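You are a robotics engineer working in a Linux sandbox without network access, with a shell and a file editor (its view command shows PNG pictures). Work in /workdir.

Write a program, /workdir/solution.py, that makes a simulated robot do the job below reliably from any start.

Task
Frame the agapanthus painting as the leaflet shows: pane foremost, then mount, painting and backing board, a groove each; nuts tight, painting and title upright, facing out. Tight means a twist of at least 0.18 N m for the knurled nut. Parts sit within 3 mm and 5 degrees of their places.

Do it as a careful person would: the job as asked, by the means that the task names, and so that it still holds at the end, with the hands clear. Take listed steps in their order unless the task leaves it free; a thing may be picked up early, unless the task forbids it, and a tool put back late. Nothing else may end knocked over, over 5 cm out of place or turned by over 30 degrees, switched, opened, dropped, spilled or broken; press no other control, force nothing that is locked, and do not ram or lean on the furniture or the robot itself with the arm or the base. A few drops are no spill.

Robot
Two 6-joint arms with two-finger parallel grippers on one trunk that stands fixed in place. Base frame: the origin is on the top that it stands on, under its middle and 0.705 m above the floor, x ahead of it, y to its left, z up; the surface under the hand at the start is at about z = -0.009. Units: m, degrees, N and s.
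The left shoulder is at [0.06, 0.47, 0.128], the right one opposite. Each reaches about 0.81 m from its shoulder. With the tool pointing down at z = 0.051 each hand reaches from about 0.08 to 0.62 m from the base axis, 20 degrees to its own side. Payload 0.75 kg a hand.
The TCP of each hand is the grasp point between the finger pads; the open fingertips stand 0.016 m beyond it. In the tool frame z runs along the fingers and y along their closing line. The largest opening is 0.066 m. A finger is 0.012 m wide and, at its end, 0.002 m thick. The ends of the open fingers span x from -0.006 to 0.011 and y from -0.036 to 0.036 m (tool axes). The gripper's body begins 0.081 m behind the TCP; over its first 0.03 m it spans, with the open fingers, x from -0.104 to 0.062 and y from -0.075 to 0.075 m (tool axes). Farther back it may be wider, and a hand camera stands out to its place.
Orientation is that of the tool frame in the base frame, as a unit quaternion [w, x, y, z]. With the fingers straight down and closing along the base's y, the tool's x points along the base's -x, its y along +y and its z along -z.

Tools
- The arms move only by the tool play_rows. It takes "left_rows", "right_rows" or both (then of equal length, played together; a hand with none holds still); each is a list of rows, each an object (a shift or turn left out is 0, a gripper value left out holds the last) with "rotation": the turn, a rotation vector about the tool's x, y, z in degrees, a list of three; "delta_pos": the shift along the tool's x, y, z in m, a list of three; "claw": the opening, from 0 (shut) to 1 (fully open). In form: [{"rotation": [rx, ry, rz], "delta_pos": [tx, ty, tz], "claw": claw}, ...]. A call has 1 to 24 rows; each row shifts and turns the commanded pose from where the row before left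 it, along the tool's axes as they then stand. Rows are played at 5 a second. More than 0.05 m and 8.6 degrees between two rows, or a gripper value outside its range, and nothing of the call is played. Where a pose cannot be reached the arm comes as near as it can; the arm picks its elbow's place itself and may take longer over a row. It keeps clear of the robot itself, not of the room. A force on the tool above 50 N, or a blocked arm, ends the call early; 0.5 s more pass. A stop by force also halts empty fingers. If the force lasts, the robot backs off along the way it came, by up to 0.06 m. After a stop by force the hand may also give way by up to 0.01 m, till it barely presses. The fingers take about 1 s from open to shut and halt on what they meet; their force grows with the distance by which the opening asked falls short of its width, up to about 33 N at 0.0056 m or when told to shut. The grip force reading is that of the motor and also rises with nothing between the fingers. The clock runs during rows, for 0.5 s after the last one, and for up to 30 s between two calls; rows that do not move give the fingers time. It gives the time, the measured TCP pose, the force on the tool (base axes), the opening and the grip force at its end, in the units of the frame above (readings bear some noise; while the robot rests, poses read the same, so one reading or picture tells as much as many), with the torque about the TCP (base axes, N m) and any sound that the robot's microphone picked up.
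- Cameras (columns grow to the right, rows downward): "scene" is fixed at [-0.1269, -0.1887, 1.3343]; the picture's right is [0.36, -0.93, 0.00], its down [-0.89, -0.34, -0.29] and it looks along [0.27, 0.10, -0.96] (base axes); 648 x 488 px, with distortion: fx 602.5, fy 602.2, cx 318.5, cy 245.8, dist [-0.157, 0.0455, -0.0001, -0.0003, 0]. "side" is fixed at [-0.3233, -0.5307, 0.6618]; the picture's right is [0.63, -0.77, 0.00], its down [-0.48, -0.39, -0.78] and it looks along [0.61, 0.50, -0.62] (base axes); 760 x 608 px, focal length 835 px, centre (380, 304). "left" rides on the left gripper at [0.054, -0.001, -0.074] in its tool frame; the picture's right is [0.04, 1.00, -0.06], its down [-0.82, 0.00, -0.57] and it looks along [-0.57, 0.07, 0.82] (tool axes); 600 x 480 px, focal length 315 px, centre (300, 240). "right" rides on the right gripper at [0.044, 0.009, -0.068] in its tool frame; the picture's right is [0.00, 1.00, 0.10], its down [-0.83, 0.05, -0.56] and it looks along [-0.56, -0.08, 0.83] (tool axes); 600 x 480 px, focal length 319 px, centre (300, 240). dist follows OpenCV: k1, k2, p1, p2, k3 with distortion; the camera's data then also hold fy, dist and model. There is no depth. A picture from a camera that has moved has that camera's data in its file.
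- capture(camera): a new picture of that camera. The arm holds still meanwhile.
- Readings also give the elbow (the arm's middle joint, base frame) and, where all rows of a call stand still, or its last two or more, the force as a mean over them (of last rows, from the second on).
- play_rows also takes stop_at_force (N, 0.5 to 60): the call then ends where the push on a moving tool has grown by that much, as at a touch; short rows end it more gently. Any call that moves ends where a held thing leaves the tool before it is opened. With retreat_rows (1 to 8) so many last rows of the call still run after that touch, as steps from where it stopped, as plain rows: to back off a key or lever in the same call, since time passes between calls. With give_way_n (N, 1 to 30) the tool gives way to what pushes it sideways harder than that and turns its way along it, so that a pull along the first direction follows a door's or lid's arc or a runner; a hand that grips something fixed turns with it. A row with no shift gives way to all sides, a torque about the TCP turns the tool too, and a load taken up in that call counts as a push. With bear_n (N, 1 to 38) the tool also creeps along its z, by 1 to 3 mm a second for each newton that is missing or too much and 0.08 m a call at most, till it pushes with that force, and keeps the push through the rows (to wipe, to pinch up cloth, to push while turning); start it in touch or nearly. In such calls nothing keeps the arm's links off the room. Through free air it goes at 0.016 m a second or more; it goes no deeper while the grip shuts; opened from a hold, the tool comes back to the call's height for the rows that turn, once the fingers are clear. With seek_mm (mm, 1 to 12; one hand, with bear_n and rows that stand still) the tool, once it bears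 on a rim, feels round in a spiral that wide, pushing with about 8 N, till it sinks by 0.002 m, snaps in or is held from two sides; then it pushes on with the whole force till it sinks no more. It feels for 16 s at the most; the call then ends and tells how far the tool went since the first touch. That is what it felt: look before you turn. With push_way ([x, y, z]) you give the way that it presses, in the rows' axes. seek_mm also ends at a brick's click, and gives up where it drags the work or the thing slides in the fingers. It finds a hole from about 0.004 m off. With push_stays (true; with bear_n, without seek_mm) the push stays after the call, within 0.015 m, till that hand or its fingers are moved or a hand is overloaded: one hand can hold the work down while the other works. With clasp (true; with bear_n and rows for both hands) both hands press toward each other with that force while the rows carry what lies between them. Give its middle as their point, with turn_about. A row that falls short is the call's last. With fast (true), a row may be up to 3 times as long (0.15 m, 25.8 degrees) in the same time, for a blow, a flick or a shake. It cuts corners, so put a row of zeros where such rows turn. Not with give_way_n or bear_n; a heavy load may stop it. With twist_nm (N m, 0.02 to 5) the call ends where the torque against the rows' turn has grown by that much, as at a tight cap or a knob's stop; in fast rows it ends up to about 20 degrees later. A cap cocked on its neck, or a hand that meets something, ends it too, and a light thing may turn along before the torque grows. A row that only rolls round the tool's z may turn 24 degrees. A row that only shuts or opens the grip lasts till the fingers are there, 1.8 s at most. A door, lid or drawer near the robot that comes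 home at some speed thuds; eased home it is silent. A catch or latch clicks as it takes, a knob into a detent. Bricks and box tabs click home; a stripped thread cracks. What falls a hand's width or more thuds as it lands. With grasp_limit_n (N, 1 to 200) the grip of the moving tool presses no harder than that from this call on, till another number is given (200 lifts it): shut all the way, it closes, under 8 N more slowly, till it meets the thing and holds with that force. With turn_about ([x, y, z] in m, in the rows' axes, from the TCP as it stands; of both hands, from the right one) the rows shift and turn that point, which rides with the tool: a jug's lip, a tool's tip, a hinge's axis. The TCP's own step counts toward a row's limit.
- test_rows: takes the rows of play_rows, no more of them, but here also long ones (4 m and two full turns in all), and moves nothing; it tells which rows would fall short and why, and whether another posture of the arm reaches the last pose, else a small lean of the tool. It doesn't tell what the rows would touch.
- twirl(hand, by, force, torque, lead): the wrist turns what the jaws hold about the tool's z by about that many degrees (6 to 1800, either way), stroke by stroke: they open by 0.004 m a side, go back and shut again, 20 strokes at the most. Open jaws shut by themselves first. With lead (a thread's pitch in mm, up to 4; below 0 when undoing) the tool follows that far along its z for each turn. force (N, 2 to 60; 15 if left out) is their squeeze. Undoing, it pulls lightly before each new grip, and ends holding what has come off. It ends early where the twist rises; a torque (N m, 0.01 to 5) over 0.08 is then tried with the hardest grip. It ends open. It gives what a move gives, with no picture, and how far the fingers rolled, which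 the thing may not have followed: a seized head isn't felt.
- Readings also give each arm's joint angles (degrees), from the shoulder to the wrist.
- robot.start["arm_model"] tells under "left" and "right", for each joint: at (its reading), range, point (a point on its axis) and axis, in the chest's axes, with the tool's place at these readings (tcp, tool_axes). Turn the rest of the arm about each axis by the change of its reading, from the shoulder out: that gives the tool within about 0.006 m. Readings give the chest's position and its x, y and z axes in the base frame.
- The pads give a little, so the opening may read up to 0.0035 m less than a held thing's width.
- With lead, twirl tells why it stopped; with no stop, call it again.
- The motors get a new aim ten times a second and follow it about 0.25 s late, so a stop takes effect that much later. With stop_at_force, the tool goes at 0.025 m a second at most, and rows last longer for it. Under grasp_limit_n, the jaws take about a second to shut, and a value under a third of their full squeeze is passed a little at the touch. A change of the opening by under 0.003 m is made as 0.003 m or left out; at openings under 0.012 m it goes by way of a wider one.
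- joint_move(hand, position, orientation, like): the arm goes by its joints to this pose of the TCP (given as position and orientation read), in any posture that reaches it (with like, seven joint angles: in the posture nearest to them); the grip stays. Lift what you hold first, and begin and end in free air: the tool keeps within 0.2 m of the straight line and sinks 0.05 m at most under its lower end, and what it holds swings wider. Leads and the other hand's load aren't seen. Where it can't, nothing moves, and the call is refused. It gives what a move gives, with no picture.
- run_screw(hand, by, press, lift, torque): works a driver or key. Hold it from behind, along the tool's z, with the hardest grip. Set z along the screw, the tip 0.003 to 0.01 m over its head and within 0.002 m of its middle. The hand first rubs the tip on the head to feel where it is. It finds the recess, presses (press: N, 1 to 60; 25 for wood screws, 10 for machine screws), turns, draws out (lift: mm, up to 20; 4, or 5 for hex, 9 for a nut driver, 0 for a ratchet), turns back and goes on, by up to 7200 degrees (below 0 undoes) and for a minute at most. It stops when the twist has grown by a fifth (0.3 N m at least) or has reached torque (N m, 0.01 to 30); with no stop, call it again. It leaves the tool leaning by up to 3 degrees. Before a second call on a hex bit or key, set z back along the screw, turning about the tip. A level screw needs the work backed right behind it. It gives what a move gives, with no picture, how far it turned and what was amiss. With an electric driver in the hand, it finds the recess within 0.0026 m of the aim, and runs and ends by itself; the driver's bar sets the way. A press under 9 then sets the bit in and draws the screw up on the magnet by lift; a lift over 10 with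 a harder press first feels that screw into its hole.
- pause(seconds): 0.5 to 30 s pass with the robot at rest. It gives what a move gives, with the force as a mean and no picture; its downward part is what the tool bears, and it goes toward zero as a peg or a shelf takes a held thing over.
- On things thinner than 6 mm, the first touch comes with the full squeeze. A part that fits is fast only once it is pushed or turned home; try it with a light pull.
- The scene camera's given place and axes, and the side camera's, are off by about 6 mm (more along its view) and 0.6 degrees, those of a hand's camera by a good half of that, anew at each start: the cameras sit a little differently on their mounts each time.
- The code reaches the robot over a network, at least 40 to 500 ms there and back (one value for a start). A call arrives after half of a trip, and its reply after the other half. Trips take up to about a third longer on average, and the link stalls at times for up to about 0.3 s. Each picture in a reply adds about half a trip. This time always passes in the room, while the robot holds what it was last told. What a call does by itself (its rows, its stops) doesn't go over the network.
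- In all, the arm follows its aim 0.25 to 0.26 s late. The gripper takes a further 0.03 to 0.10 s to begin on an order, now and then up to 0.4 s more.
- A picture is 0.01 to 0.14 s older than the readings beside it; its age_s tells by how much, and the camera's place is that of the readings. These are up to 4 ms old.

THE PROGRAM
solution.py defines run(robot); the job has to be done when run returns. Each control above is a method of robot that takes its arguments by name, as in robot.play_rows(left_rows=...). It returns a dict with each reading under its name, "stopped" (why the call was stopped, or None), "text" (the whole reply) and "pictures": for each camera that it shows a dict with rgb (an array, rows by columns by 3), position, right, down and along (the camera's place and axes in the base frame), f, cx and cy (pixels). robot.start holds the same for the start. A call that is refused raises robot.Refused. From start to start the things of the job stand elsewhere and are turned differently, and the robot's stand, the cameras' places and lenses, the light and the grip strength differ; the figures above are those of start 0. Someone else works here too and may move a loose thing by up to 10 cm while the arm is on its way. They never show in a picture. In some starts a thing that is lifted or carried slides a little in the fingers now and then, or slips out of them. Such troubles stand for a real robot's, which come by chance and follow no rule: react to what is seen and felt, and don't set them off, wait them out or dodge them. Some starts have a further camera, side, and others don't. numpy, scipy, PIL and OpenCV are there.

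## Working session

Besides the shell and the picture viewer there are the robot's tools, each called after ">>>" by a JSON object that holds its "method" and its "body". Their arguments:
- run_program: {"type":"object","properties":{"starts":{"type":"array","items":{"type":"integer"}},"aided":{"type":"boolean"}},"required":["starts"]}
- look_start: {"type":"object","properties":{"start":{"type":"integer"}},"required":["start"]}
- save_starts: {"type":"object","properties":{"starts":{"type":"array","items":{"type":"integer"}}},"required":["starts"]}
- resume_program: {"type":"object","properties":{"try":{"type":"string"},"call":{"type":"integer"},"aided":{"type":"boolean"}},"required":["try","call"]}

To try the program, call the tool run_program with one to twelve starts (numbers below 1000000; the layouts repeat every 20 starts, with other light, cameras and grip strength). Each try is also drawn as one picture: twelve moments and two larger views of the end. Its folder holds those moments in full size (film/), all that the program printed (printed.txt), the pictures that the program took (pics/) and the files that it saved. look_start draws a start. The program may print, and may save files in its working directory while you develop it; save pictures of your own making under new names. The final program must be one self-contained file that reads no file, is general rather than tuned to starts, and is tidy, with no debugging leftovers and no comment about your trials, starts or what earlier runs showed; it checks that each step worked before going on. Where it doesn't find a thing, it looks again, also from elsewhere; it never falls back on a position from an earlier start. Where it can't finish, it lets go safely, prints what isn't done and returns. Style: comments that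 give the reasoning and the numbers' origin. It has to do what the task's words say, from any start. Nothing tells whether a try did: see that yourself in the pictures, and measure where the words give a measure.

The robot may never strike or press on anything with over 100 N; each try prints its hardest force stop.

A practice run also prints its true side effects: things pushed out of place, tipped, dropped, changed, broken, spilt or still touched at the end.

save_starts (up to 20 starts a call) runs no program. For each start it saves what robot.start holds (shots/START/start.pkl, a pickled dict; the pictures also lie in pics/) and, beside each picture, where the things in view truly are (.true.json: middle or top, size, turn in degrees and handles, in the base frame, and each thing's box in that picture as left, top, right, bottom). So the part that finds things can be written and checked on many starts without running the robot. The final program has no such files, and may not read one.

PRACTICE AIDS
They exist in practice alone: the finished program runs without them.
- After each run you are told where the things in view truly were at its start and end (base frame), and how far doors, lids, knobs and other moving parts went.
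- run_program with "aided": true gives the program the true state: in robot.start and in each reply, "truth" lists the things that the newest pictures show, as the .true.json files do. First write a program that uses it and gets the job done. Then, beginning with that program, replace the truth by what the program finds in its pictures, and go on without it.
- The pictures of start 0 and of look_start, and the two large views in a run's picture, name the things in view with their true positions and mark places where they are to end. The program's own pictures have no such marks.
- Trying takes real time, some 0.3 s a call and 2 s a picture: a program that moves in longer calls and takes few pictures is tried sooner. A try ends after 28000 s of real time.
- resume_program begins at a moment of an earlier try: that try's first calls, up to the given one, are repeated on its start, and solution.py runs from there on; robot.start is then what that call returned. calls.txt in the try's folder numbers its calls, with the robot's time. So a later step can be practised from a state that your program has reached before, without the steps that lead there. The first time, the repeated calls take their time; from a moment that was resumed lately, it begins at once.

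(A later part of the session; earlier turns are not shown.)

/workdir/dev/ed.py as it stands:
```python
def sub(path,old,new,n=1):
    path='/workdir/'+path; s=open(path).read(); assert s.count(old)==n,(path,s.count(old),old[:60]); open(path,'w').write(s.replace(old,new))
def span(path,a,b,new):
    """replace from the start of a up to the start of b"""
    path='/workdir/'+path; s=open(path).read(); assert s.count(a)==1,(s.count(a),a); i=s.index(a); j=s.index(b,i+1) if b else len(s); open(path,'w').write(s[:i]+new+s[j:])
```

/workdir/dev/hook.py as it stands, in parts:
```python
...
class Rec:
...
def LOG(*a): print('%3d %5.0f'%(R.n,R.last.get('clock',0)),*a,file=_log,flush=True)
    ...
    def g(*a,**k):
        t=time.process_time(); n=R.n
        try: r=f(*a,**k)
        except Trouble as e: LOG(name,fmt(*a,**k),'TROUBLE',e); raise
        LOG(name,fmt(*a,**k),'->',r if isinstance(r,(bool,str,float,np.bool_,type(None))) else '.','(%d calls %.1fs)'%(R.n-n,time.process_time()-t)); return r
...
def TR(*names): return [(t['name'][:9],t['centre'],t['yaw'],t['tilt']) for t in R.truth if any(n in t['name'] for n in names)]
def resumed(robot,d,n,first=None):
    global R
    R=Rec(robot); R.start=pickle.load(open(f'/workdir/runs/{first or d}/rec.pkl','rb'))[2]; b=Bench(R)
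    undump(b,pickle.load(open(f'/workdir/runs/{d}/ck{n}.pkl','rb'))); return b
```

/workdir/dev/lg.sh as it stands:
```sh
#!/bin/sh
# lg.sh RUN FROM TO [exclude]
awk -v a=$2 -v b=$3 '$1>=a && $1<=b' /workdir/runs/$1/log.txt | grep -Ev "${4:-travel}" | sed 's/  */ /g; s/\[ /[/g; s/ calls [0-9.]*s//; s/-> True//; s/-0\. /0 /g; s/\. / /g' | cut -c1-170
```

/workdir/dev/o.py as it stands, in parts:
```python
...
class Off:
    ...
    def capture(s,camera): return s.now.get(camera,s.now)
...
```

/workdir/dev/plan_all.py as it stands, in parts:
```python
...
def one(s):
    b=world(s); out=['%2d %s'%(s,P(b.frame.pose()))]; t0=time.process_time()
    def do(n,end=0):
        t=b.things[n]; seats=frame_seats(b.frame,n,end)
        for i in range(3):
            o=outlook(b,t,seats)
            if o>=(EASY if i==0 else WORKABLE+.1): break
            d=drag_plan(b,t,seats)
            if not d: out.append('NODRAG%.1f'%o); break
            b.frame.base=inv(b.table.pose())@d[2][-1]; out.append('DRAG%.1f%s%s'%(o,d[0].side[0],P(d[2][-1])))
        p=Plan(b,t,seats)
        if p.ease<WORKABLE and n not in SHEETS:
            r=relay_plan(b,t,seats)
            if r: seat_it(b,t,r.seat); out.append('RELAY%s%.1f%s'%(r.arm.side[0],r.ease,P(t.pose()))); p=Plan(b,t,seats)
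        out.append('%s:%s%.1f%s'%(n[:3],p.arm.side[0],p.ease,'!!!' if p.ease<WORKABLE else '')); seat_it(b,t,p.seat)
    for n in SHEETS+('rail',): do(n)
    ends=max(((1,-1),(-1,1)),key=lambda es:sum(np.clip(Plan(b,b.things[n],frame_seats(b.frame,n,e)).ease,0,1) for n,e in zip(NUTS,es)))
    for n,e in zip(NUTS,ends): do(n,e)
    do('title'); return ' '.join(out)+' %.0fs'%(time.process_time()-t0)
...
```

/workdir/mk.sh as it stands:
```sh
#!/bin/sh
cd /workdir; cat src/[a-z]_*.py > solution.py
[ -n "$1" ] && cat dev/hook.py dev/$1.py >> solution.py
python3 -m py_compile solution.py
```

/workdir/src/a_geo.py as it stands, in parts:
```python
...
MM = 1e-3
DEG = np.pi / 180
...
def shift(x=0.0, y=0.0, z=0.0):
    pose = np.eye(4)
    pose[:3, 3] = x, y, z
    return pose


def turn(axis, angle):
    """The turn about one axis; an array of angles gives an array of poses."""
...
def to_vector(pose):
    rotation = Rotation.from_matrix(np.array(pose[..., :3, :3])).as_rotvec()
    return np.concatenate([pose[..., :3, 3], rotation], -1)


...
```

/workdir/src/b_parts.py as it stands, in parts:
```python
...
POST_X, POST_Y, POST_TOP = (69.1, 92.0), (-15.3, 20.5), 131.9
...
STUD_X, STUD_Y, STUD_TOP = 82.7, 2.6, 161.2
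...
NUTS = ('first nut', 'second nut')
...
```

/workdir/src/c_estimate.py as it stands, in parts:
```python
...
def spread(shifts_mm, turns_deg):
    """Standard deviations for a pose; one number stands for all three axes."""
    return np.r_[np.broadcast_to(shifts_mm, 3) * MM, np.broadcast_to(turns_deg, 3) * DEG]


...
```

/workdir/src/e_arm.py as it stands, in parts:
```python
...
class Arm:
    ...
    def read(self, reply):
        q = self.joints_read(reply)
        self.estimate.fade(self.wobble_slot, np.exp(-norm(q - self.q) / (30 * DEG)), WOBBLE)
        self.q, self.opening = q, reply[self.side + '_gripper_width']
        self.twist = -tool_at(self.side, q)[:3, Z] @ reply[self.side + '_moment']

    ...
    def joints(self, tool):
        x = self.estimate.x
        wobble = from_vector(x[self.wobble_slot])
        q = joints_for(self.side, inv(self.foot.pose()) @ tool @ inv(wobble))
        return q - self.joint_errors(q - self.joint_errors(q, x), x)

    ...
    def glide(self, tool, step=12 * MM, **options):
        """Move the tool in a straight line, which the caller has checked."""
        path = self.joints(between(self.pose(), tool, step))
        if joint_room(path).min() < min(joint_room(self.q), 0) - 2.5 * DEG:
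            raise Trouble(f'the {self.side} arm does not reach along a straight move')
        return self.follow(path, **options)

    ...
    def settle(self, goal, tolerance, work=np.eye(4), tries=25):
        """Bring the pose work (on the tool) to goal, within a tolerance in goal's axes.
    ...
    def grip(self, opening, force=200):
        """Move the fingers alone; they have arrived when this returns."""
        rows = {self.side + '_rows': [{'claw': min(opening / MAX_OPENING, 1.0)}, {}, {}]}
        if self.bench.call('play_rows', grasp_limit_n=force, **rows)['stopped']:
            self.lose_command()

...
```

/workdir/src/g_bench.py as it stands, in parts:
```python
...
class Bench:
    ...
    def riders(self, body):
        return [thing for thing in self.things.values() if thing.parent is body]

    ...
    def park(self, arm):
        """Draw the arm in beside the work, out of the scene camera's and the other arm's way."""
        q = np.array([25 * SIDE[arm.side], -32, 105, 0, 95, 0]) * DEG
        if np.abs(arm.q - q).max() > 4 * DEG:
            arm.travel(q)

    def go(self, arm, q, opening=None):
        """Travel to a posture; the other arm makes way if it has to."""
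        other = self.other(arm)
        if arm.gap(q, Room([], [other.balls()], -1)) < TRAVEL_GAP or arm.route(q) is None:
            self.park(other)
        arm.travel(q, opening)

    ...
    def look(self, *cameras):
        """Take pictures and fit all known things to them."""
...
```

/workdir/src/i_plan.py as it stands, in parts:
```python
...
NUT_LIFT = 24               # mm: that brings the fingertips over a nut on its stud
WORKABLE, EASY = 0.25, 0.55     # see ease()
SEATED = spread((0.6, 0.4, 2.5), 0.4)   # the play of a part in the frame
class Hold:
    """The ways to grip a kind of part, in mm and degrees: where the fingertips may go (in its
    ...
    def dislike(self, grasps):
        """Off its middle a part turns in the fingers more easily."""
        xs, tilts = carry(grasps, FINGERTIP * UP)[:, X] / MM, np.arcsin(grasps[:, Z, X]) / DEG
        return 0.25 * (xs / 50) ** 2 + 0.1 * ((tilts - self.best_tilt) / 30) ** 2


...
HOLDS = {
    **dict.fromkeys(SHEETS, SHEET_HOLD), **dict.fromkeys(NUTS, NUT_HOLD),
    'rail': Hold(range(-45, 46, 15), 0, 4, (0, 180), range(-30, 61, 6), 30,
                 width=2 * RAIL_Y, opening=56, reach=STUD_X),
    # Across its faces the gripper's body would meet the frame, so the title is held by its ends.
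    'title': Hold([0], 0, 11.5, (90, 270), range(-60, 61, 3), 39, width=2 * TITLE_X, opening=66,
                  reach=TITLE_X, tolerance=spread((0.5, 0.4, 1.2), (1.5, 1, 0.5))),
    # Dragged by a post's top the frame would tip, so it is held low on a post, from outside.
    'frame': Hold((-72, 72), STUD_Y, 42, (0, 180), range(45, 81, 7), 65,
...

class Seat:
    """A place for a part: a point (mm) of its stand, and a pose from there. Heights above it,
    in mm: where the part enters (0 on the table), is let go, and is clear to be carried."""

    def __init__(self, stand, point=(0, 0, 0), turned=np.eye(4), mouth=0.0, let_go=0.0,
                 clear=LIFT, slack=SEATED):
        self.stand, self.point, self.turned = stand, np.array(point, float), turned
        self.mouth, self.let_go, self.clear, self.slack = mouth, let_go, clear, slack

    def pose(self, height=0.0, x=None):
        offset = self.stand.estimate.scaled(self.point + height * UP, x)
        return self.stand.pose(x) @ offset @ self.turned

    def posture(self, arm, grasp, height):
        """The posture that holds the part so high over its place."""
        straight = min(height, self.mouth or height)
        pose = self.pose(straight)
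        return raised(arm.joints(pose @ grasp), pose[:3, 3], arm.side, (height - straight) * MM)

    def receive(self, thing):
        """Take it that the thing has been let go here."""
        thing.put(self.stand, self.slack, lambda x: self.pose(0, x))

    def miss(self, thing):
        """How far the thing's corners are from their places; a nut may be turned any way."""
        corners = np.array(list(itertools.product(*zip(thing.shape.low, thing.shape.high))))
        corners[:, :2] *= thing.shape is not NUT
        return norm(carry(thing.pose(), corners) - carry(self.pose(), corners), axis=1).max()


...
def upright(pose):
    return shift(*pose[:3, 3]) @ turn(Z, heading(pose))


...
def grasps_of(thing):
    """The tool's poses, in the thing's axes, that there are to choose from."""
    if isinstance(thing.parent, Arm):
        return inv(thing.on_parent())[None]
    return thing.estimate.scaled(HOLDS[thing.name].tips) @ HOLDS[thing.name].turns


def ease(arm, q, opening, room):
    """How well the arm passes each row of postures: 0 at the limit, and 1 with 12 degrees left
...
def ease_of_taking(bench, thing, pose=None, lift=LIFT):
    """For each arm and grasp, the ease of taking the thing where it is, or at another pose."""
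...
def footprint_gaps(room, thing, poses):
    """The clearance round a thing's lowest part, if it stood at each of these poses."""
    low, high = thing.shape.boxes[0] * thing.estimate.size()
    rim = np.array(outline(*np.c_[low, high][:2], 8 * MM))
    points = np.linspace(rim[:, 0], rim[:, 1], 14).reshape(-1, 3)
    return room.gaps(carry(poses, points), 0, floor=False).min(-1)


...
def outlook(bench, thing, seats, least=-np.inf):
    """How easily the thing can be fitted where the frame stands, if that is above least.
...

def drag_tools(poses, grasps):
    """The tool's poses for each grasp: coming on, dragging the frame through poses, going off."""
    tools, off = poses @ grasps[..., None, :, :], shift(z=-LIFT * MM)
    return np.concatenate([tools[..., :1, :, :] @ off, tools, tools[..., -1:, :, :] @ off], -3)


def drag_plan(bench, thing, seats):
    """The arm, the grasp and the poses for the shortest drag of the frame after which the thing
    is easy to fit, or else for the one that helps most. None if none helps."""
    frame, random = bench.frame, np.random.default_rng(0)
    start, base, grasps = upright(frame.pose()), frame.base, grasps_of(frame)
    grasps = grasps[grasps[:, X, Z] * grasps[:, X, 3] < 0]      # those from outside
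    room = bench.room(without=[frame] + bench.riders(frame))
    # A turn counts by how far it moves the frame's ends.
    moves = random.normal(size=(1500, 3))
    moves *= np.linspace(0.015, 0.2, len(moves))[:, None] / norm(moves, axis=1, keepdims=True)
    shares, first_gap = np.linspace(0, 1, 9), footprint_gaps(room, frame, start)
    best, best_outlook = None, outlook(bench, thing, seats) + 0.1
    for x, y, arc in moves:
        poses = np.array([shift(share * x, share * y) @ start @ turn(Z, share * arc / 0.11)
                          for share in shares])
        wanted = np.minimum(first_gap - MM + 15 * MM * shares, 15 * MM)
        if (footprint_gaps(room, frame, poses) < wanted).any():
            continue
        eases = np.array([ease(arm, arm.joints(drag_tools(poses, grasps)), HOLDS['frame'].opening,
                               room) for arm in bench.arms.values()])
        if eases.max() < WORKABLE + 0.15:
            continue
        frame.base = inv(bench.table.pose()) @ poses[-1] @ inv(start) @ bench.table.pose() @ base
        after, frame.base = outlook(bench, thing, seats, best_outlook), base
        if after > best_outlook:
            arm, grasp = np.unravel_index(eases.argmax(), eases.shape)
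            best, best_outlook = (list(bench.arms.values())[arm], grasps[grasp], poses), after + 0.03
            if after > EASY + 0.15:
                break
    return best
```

```bash
cd /workdir && cat > /tmp/e.py <<'EOF'
exec(open('/workdir/dev/ed.py').read())
span('src/i_plan.py',"    # Dragged by a post's top","}\n\n\nclass Seat","""    # Dragged by its top the frame would tip, so a post is held as low as the fingers reach.
    'frame': Hold((-80, 80), STUD_Y, 80, (0, 180), range(4, 61, 8), 40,
                  width=POST_Y[1] - POST_Y[0], opening=60),
""")
EOF
python3 /tmp/e.py; cat > dev/t_drag.py <<'EOF'

def run(robot):
    b=resumed(robot,'016_start34',255); fr=b.frame
    def see(tag):
        R.capture(camera='scene'); LOG(tag,to_vector(inv(start)@a.pose()@inv(g))/spread(1,1),'F',R.last[a.side+'_ft_force'],'w %.1f'%(a.opening/MM),TR('standing'))
    try:
        a=b.arms['left']; b.park(b.arms['right'])
        G=grasps_of(fr); G=G[(G[:,X,Z]*G[:,X,3]<0)&(G[:,X,3]<0)]; g=G[3]; start=upright(fr.pose())
        b.go(a,a.joints(start@g@shift(z=-.1)),.06); b.look(a.side); start=upright(fr.pose())
        a.glide(start@g); a.settle(start@g,spread(1,1)); see('before'); a.grip(0); see('gripped')
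        for x,y,yaw in ((0,-20,0),(0,-40,0),(0,-20,0),(0,0,0),(0,0,-10),(0,0,0),(0,-30,10),(0,-30,0),(-20,-30,0)):
            a.glide(start@shift(x*MM,y*MM)@turn(Z,yaw*DEG)@g,4*MM,learn=False); see('%d %d %d'%(x,y,yaw))
        a.grip(.06); see('open')
    except Trouble as e: print(e)
EOF
./mk.sh t_drag; OMP_NUM_THREADS=1 timeout 550 python3 dev/plan_all.py
```

```text
 0 (329 5 -89) pan:l1.0 mou:r1.0 pai:l0.8 bac:r0.8 rai:r1.0 NODRAG0.5 fir:r0.5 sec:r1.0 tit:r0.9 27s
 1 (402 23 -90) pan:l1.0 mou:r1.0 pai:l0.9 bac:r0.9 rai:l1.0 fir:l1.0 DRAG-1.1l(366 25 -100) sec:r1.0 tit:r1.0 4s
 2 (404 57 -72) pan:l1.0 mou:l0.8 pai:l0.7 DRAG0.5l(404 44 -82) bac:r0.7 rai:l1.0 DRAG-1.5l(367 46 -93) fir:r1.0 sec:l1.0 tit:r0.8 2s
 3 (285 52 -122) pan:l1.0 mou:r1.0 pai:l0.8 bac:l0.7 rai:l1.0 fir:l1.0 sec:r1.0 RELAYr0.9(124 93 154) tit:l0.8 2s
 4 (452 135 -78) pan:l1.0 mou:l1.0 pai:l0.8 DRAG-0.3l(305 145 -107) bac:l0.7 rai:l1.0 fir:l1.0 sec:r1.0 RELAYr0.9(124 93 154) tit:l0.8 9s
 5 (301 18 83) pan:r1.0 mou:r1.0 pai:l0.7 bac:l0.7 rai:l0.9 fir:l1.0 NODRAG0.3 sec:r0.3 NODRAG0.2 tit:r-0.0!!! 6s
 6 (189 148 -180) pan:l1.0 mou:l1.0 pai:l0.7 bac:l0.6 rai:l1.0 fir:l1.0 sec:r1.0 RELAYr0.9(383 18 -68) tit:l0.8 5s
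 7 (367 34 66) pan:l1.0 mou:r1.0 pai:l0.7 bac:r0.7 rai:l0.9 fir:l0.6 sec:r1.0 DRAG-0.0l(375 45 38) tit:r0.6 3s
 8 (311 -55 110) pan:r1.0 mou:r1.0 pai:l0.7 bac:r0.7 rai:r0.9 fir:r1.0 sec:r1.0 DRAG-0.1r(272 -91 140) RELAYr0.9(118 168 -134) tit:l0.8 8s
 9 (351 26 -96) pan:l1.0 mou:r1.0 pai:l0.8 bac:r0.8 rai:l1.0 fir:l1.0 sec:r1.0 tit:r0.9 1s
10 (386 -2 -104) pan:l1.0 mou:r1.0 pai:l0.9 bac:r0.9 rai:r1.0 DRAG0.5l(389 -5 -96) fir:l1.0 sec:r1.0 tit:r1.0 1s
11 (420 30 -85) pan:r1.0 mou:r1.0 pai:l0.9 bac:l0.9 rai:l1.0 fir:l1.0 DRAG-1.6l(381 31 -98) sec:r1.0 tit:r0.9 2s
12 (342 33 -92) pan:l1.0 mou:l1.0 pai:l0.7 bac:r0.7 rai:l0.9 fir:r1.0 sec:l1.0 tit:r0.7 2s
13 (389 49 63) pan:l1.0 mou:r1.0 pai:l0.7 bac:r0.7 rai:l0.9 fir:l1.0 sec:r1.0 DRAG-0.5l(343 60 43) tit:r0.7 2s
14 (276 73 -89) pan:l1.0 mou:r1.0 pai:l0.7 bac:r0.7 rai:l0.9 fir:l1.0 sec:r1.0 tit:r0.7 2s
15 (389 117 -112) pan:l1.0 mou:l1.0 pai:l0.7 bac:l0.7 rai:l1.0 fir:l1.0 sec:l1.0 RELAYr0.9(132 123 53) tit:l0.8 6s
16 (329 43 -93) pan:l1.0 mou:l1.0 pai:l0.7 bac:r0.7 rai:l0.9 NODRAG-0.1 fir:l-0.1!!! sec:l1.0 tit:r0.7 6s
17 (172 185 -106) pan:l1.0 mou:l1.0 pai:l0.7 bac:l0.6 rai:l0.9 fir:l1.0 sec:l1.0 RELAYr0.8(289 21 103) tit:l0.7 6s
18 (423 111 -107) pan:l1.0 mou:l0.9 pai:l0.7 bac:r0.6 rai:l0.9 DRAG-1.2l(400 90 -124) fir:l1.0 sec:l1.0 RELAYr0.9(124 93 154) tit:l0.4 7s
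19 (411 86 -121) pan:l1.0 mou:l1.0 pai:l0.8 bac:r0.7 rai:l1.0 DRAG-1.3l(398 95 -125) fir:l1.0 sec:l1.0 RELAYr0.9(124 93 154) tit:l0.4 6s
```

>>> {"method": "resume_program", "body": {"try": "016_start34", "call": 255, "aided": true}}

```text
start 34: the program ran to its end; ended at 579 s after 31 calls; force stops 0; side effects: the hand isn't clear of frame stand; picture: runs/023_start34/film.png
truly, at the start (base frame, m): standing frame middle [0.276, 0.073, 0.069], turned -89.0 degrees; acrylic pane middle [0.226, 0.274, 0.048], turned -88.0 degrees; blue window mount middle [0.242, -0.155, 0.048], turned -88.0 degrees; agapanthus painting middle [0.314, 0.277, 0.048], turned -88.0 degrees; backing board middle [0.325, -0.152, 0.048], turned -88.0 degrees; top rail middle [0.113, 0.247, 0.005], turned 115.0 degrees; title plate middle [0.181, -0.157, 0.011], turned -88.0 degrees; knurled nut middle [0.183, -0.057, 0.005], turned -166.0 degrees; knurled nut middle [0.371, -0.087, 0.005], turned -15.0 degrees; framing leaflet middle [0.547, 0.074, 0.126], turned -90.0 degrees
truly, at the end (base frame, m): standing frame middle [0.249, 0.091, 0.069], turned -86.0 degrees; acrylic pane middle [0.242, 0.091, 0.073], turned -87.0 degrees; blue window mount middle [0.249, 0.091, 0.073], turned -86.0 degrees; agapanthus painting middle [0.255, 0.091, 0.073], turned -86.0 degrees; top rail middle [0.252, 0.092, 0.123], turned 94.0 degrees; title plate middle [0.181, -0.157, 0.011], turned -88.0 degrees; knurled nut middle [0.183, -0.057, 0.005], turned -166.0 degrees; knurled nut middle [0.371, -0.087, 0.005], turned -15.0 degrees; framing leaflet middle [0.547, 0.074, 0.126], turned -90.0 degrees
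```

```bash
cd /workdir && sh dev/lg.sh 023_start34 0 100
```

```text
 5 545 look l lrck 93 fram 84 rail 97
 8 551 settle l [0 0.1 -0.3 0.3 0.3 0.1]  (2)
 9 551 before [0.4 0.3 0.7 0.3 -0.3 0 ] F [-0.9, 1.7, 3.1] w 59.8 [('standing ', [0.276, 0.073, 0.069], -89.0, 0)]
 11 553 gripped [1.1 0.9 1.1 0.4 -0.5 0 ] F [-3.2, 0.9, 2.1] w 33.2 [('standing ', [0.276, 0.073, 0.069], -89.0, 0)]
 13 555 0 -20 0 [-1.9 -7.8 0.9 -0.1 -0.3 2.7] F [13.5, -6.1, -4.9] w 33.2 [('standing ', [0.269, 0.075, 0.069], -86.0, 0)]
 15 558 0 -40 0 [-1.8 -26.6 1.7 0.2 -0.3 2.9] F [14.2, -4.7, -2.6] w 33.5 [('standing ', [0.251, 0.075, 0.07], -85.0, 1)]
 17 560 0 -20 0 [-2.8 -23.8 0.6 -0.9 0.1 0.7] F [-13.4, 14.2, 7.4] w 33.5 [('standing ', [0.255, 0.075, 0.069], -87.0, 0)]
 19 562 0 0 0 [-1.2 -13.8 0 -0.5 0.2 -1.7] F [-18.5, 16.0, 10.0] w 33.2 [('standing ', [0.263, 0.074, 0.069], -91.0, 0)]
 21 565 0 0 -10 [-3.3 -3.2 -0.2 -0.7 0.4 -9.6] F [-11.7, 12.2, 7.4] w 33.2 [('standing ', [0.274, 0.076, 0.069], -98.0, 0)]
 23 568 0 0 0 [-3.4 -1.1 -1.2 1.3 0.7 -2.8] F [9.2, -0.7, -0.7] w 33.5 [('standing ', [0.27, 0.077, 0.069], -94.0, 0)]
 25 572 0 -30 10 [-3.6 -24 -0.4 0.6 0.4 10.3] F [9.3, -0.1, -2.9] w 33.5 [('standing ', [0.249, 0.077, 0.069], -81.0, 0)]
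 27 575 0 -30 0 [-2.9 -26.8 -0.6 -1.1 0.1 2.6] F [-8.2, 11.1, 2.8] w 33.5 [('standing ', [0.253, 0.077, 0.069], -85.0, 0)]
 29 577 -20 -30 0 [-16.6 -29.5 -0.1 -0.7 -0.2 1.1] F [9.1, -17.4, -8.0] w 33.5 [('standing ', [0.249, 0.091, 0.069], -86.0, 0)]
 31 579 open [-18.8 -28.7 1.9 0.4 0 0.1] F [5.5, -7.6, -3.4] w 60.5 [('standing ', [0.249, 0.091, 0.069], -86.0, 0)]
```

```bash
cd /workdir && cat > /tmp/e.py <<'EOF'
exec(open('/workdir/dev/ed.py').read())
span('src/i_plan.py',"def drag_tools",None,'''def drag_tools(poses, grasps):
    """The tool's poses for each grasp: coming on, dragging the frame through poses, going off."""
    tools, off = poses @ grasps[..., None, :, :], shift(z=-POST_LIFT * MM)
    return np.concatenate([tools[..., :1, :, :] @ off, tools, tools[..., -1:, :, :] @ off], -3)


def drag_plan(bench, thing, seats):
    """The arm, the grasp and the poses for the shortest drag of the frame after which the thing
    is easy to fit, or else for the one that helps most. None if none helps."""
    frame, random = bench.frame, np.random.default_rng(0)
    start, base, grasps = upright(frame.pose()), frame.base, grasps_of(frame)
    grasps = grasps[grasps[:, X, Z] * grasps[:, X, 3] < 0]      # those from outside
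    room = bench.room(without=[frame] + bench.riders(frame))
    # Between the racks only moves along the frame's own axes pass, so these are drawn more
    # often (the cube), and a turn may be left till late. It counts by the way of the frame's ends.
    moves = random.normal(size=(2000, 3)) ** 3
    moves *= np.linspace(0.015, 0.22, len(moves))[:, None] / norm(moves, axis=1, keepdims=True)
    least_gap = min(footprint_gaps(room, frame, start) - 2 * MM, 10 * MM)
    best, best_outlook = None, outlook(bench, thing, seats) + 0.1
    for (x, y, arc), delay in zip(moves, itertools.cycle((1, 1, 3))):
        poses = np.array([start @ shift(share * x, share * y) @ turn(Z, share ** delay * arc / 0.11)
                          for share in np.linspace(0, 1, 9)])
        if footprint_gaps(room, frame, poses).min() <= max(least_gap, 0):
            continue
        eases = np.array([ease(arm, arm.joints(drag_tools(poses, grasps)), HOLDS['frame'].opening,
                               room) for arm in bench.arms.values()])
        if eases.max() < WORKABLE + 0.15:
            continue
        frame.base = inv(bench.table.pose()) @ poses[-1] @ inv(start) @ bench.table.pose() @ base
        after, frame.base = outlook(bench, thing, seats, best_outlook), base
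        if after > best_outlook:
            scores = eases - HOLDS['frame'].dislike(grasps)
            arm, grasp = np.unravel_index(scores.argmax(), scores.shape)
            best, best_outlook = (list(bench.arms.values())[arm], grasps[grasp], poses), after + 0.03
            if after > EASY + 0.15:
                break
    return best
''')
sub('src/i_plan.py',"WORKABLE, EASY = 0.25","POST_LIFT = 75              # mm: the same for a post of the frame\nWORKABLE, EASY = 0.25")
sub('dev/plan_all.py',"    for n,e in zip(NUTS,ends): do(n,e)","    for n,e in sorted(zip(NUTS,ends),key=lambda p:-ease_of_taking(b,b.things[p[0]]).max()): do(n,e)")
EOF
python3 /tmp/e.py; OMP_NUM_THREADS=1 timeout 550 python3 dev/plan_all.py
```

```text
 0 (329 5 -89) pan:l1.0 mou:r1.0 pai:l0.8 bac:r0.8 rai:r1.0 sec:r1.0 NODRAG0.5 fir:r0.5 tit:r0.9 42s
 1 (402 23 -90) pan:l1.0 mou:r1.0 pai:l0.9 bac:r0.9 rai:l1.0 fir:l1.0 DRAG-1.1l(381 23 -93) sec:r0.7 tit:r1.0 2s
 2 (404 57 -72) pan:l1.0 mou:l0.8 pai:l0.7 NODRAG0.5 bac:r0.5 rai:l1.0 NODRAG-2.1 fir:r1.0 sec:l1.0 tit:r0.8 3s
 3 (285 52 -122) pan:l1.0 mou:r1.0 pai:l0.8 bac:l0.7 rai:l1.0 fir:l1.0 sec:r1.0 RELAYr0.9(124 93 154) tit:l0.8 2s
 4 (452 135 -78) pan:l1.0 mou:l1.0 pai:l0.8 DRAG-0.3l(298 112 -77) bac:r0.7 rai:l1.0 fir:l1.0 sec:r1.0 tit:r0.8 21s
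 5 (301 18 83) pan:r1.0 mou:r1.0 pai:l0.7 bac:l0.7 rai:l0.9 fir:l1.0 DRAG0.3l(286 21 83) sec:r0.8 DRAG0.2l(273 16 74) tit:r0.7 10s
 6 (189 148 -180) pan:l1.0 mou:l1.0 pai:l0.7 bac:l0.6 rai:l1.0 fir:l1.0 sec:r1.0 RELAYr0.9(383 18 -68) tit:l0.8 5s
 7 (367 34 66) pan:l1.0 mou:r1.0 pai:l0.7 bac:r0.7 rai:l0.9 sec:r1.0 fir:l0.6 DRAG-0.0l(364 35 49) tit:r0.6 8s
 8 (311 -55 110) pan:r1.0 mou:r1.0 pai:l0.7 bac:r0.7 rai:r0.9 fir:r1.0 sec:r1.0 DRAG-0.1r(270 -60 127) RELAYr0.6(140 -221 -175) tit:l0.7 11s
 9 (351 26 -96) pan:l1.0 mou:r1.0 pai:l0.8 bac:r0.8 rai:l1.0 fir:l1.0 sec:r1.0 tit:r0.9 1s
10 (386 -2 -104) pan:l1.0 mou:r1.0 pai:l0.9 bac:r0.9 rai:r1.0 DRAG0.5l(386 -2 -96) fir:l1.0 sec:r1.0 tit:r1.0 1s
11 (420 30 -85) pan:r1.0 mou:r1.0 pai:l0.9 bac:l0.9 rai:l1.0 fir:l1.0 DRAG-1.6l(389 27 -96) sec:r1.0 tit:r0.9 3s
12 (342 33 -92) pan:l1.0 mou:l1.0 pai:l0.7 bac:r0.7 rai:l0.9 fir:r1.0 sec:l1.0 tit:r0.7 2s
13 (389 49 63) pan:l1.0 mou:r1.0 pai:l0.7 bac:r0.7 rai:l0.9 fir:l1.0 sec:r1.0 DRAG-0.5l(361 39 44) tit:r0.3 4s
14 (276 73 -89) pan:l1.0 mou:r1.0 pai:l0.7 bac:r0.7 rai:l0.9 fir:l1.0 sec:r1.0 tit:r0.7 2s
15 (389 117 -112) pan:l1.0 mou:l1.0 pai:l0.7 bac:l0.7 rai:l1.0 fir:l1.0 sec:l1.0 RELAYr0.9(132 123 53) tit:l0.8 6s
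16 (329 43 -93) pan:l1.0 mou:l1.0 pai:l0.7 bac:r0.7 rai:l0.9 sec:l1.0 DRAG-0.1r(236 48 -80) fir:l0.8 DRAG0.4r(253 44 -75) tit:r0.7 9s
17 (172 185 -106) pan:l1.0 mou:l1.0 pai:l0.7 bac:l0.6 rai:l0.9 fir:l1.0 sec:l1.0 RELAYr0.8(289 21 103) tit:l0.7 6s
18 (423 111 -107) pan:l1.0 mou:l0.9 pai:l0.7 bac:r0.6 rai:l0.9 DRAG-1.2l(423 111 -120) fir:l1.0 sec:l1.0 RELAYr0.9(124 93 154) tit:l0.4 7s
19 (411 86 -121) pan:l1.0 mou:l1.0 pai:l0.8 bac:r0.7 rai:l1.0 DRAG-1.3l(394 97 -124) fir:l1.0 sec:l1.0 RELAYr0.9(124 93 154) tit:l0.4 7s
```

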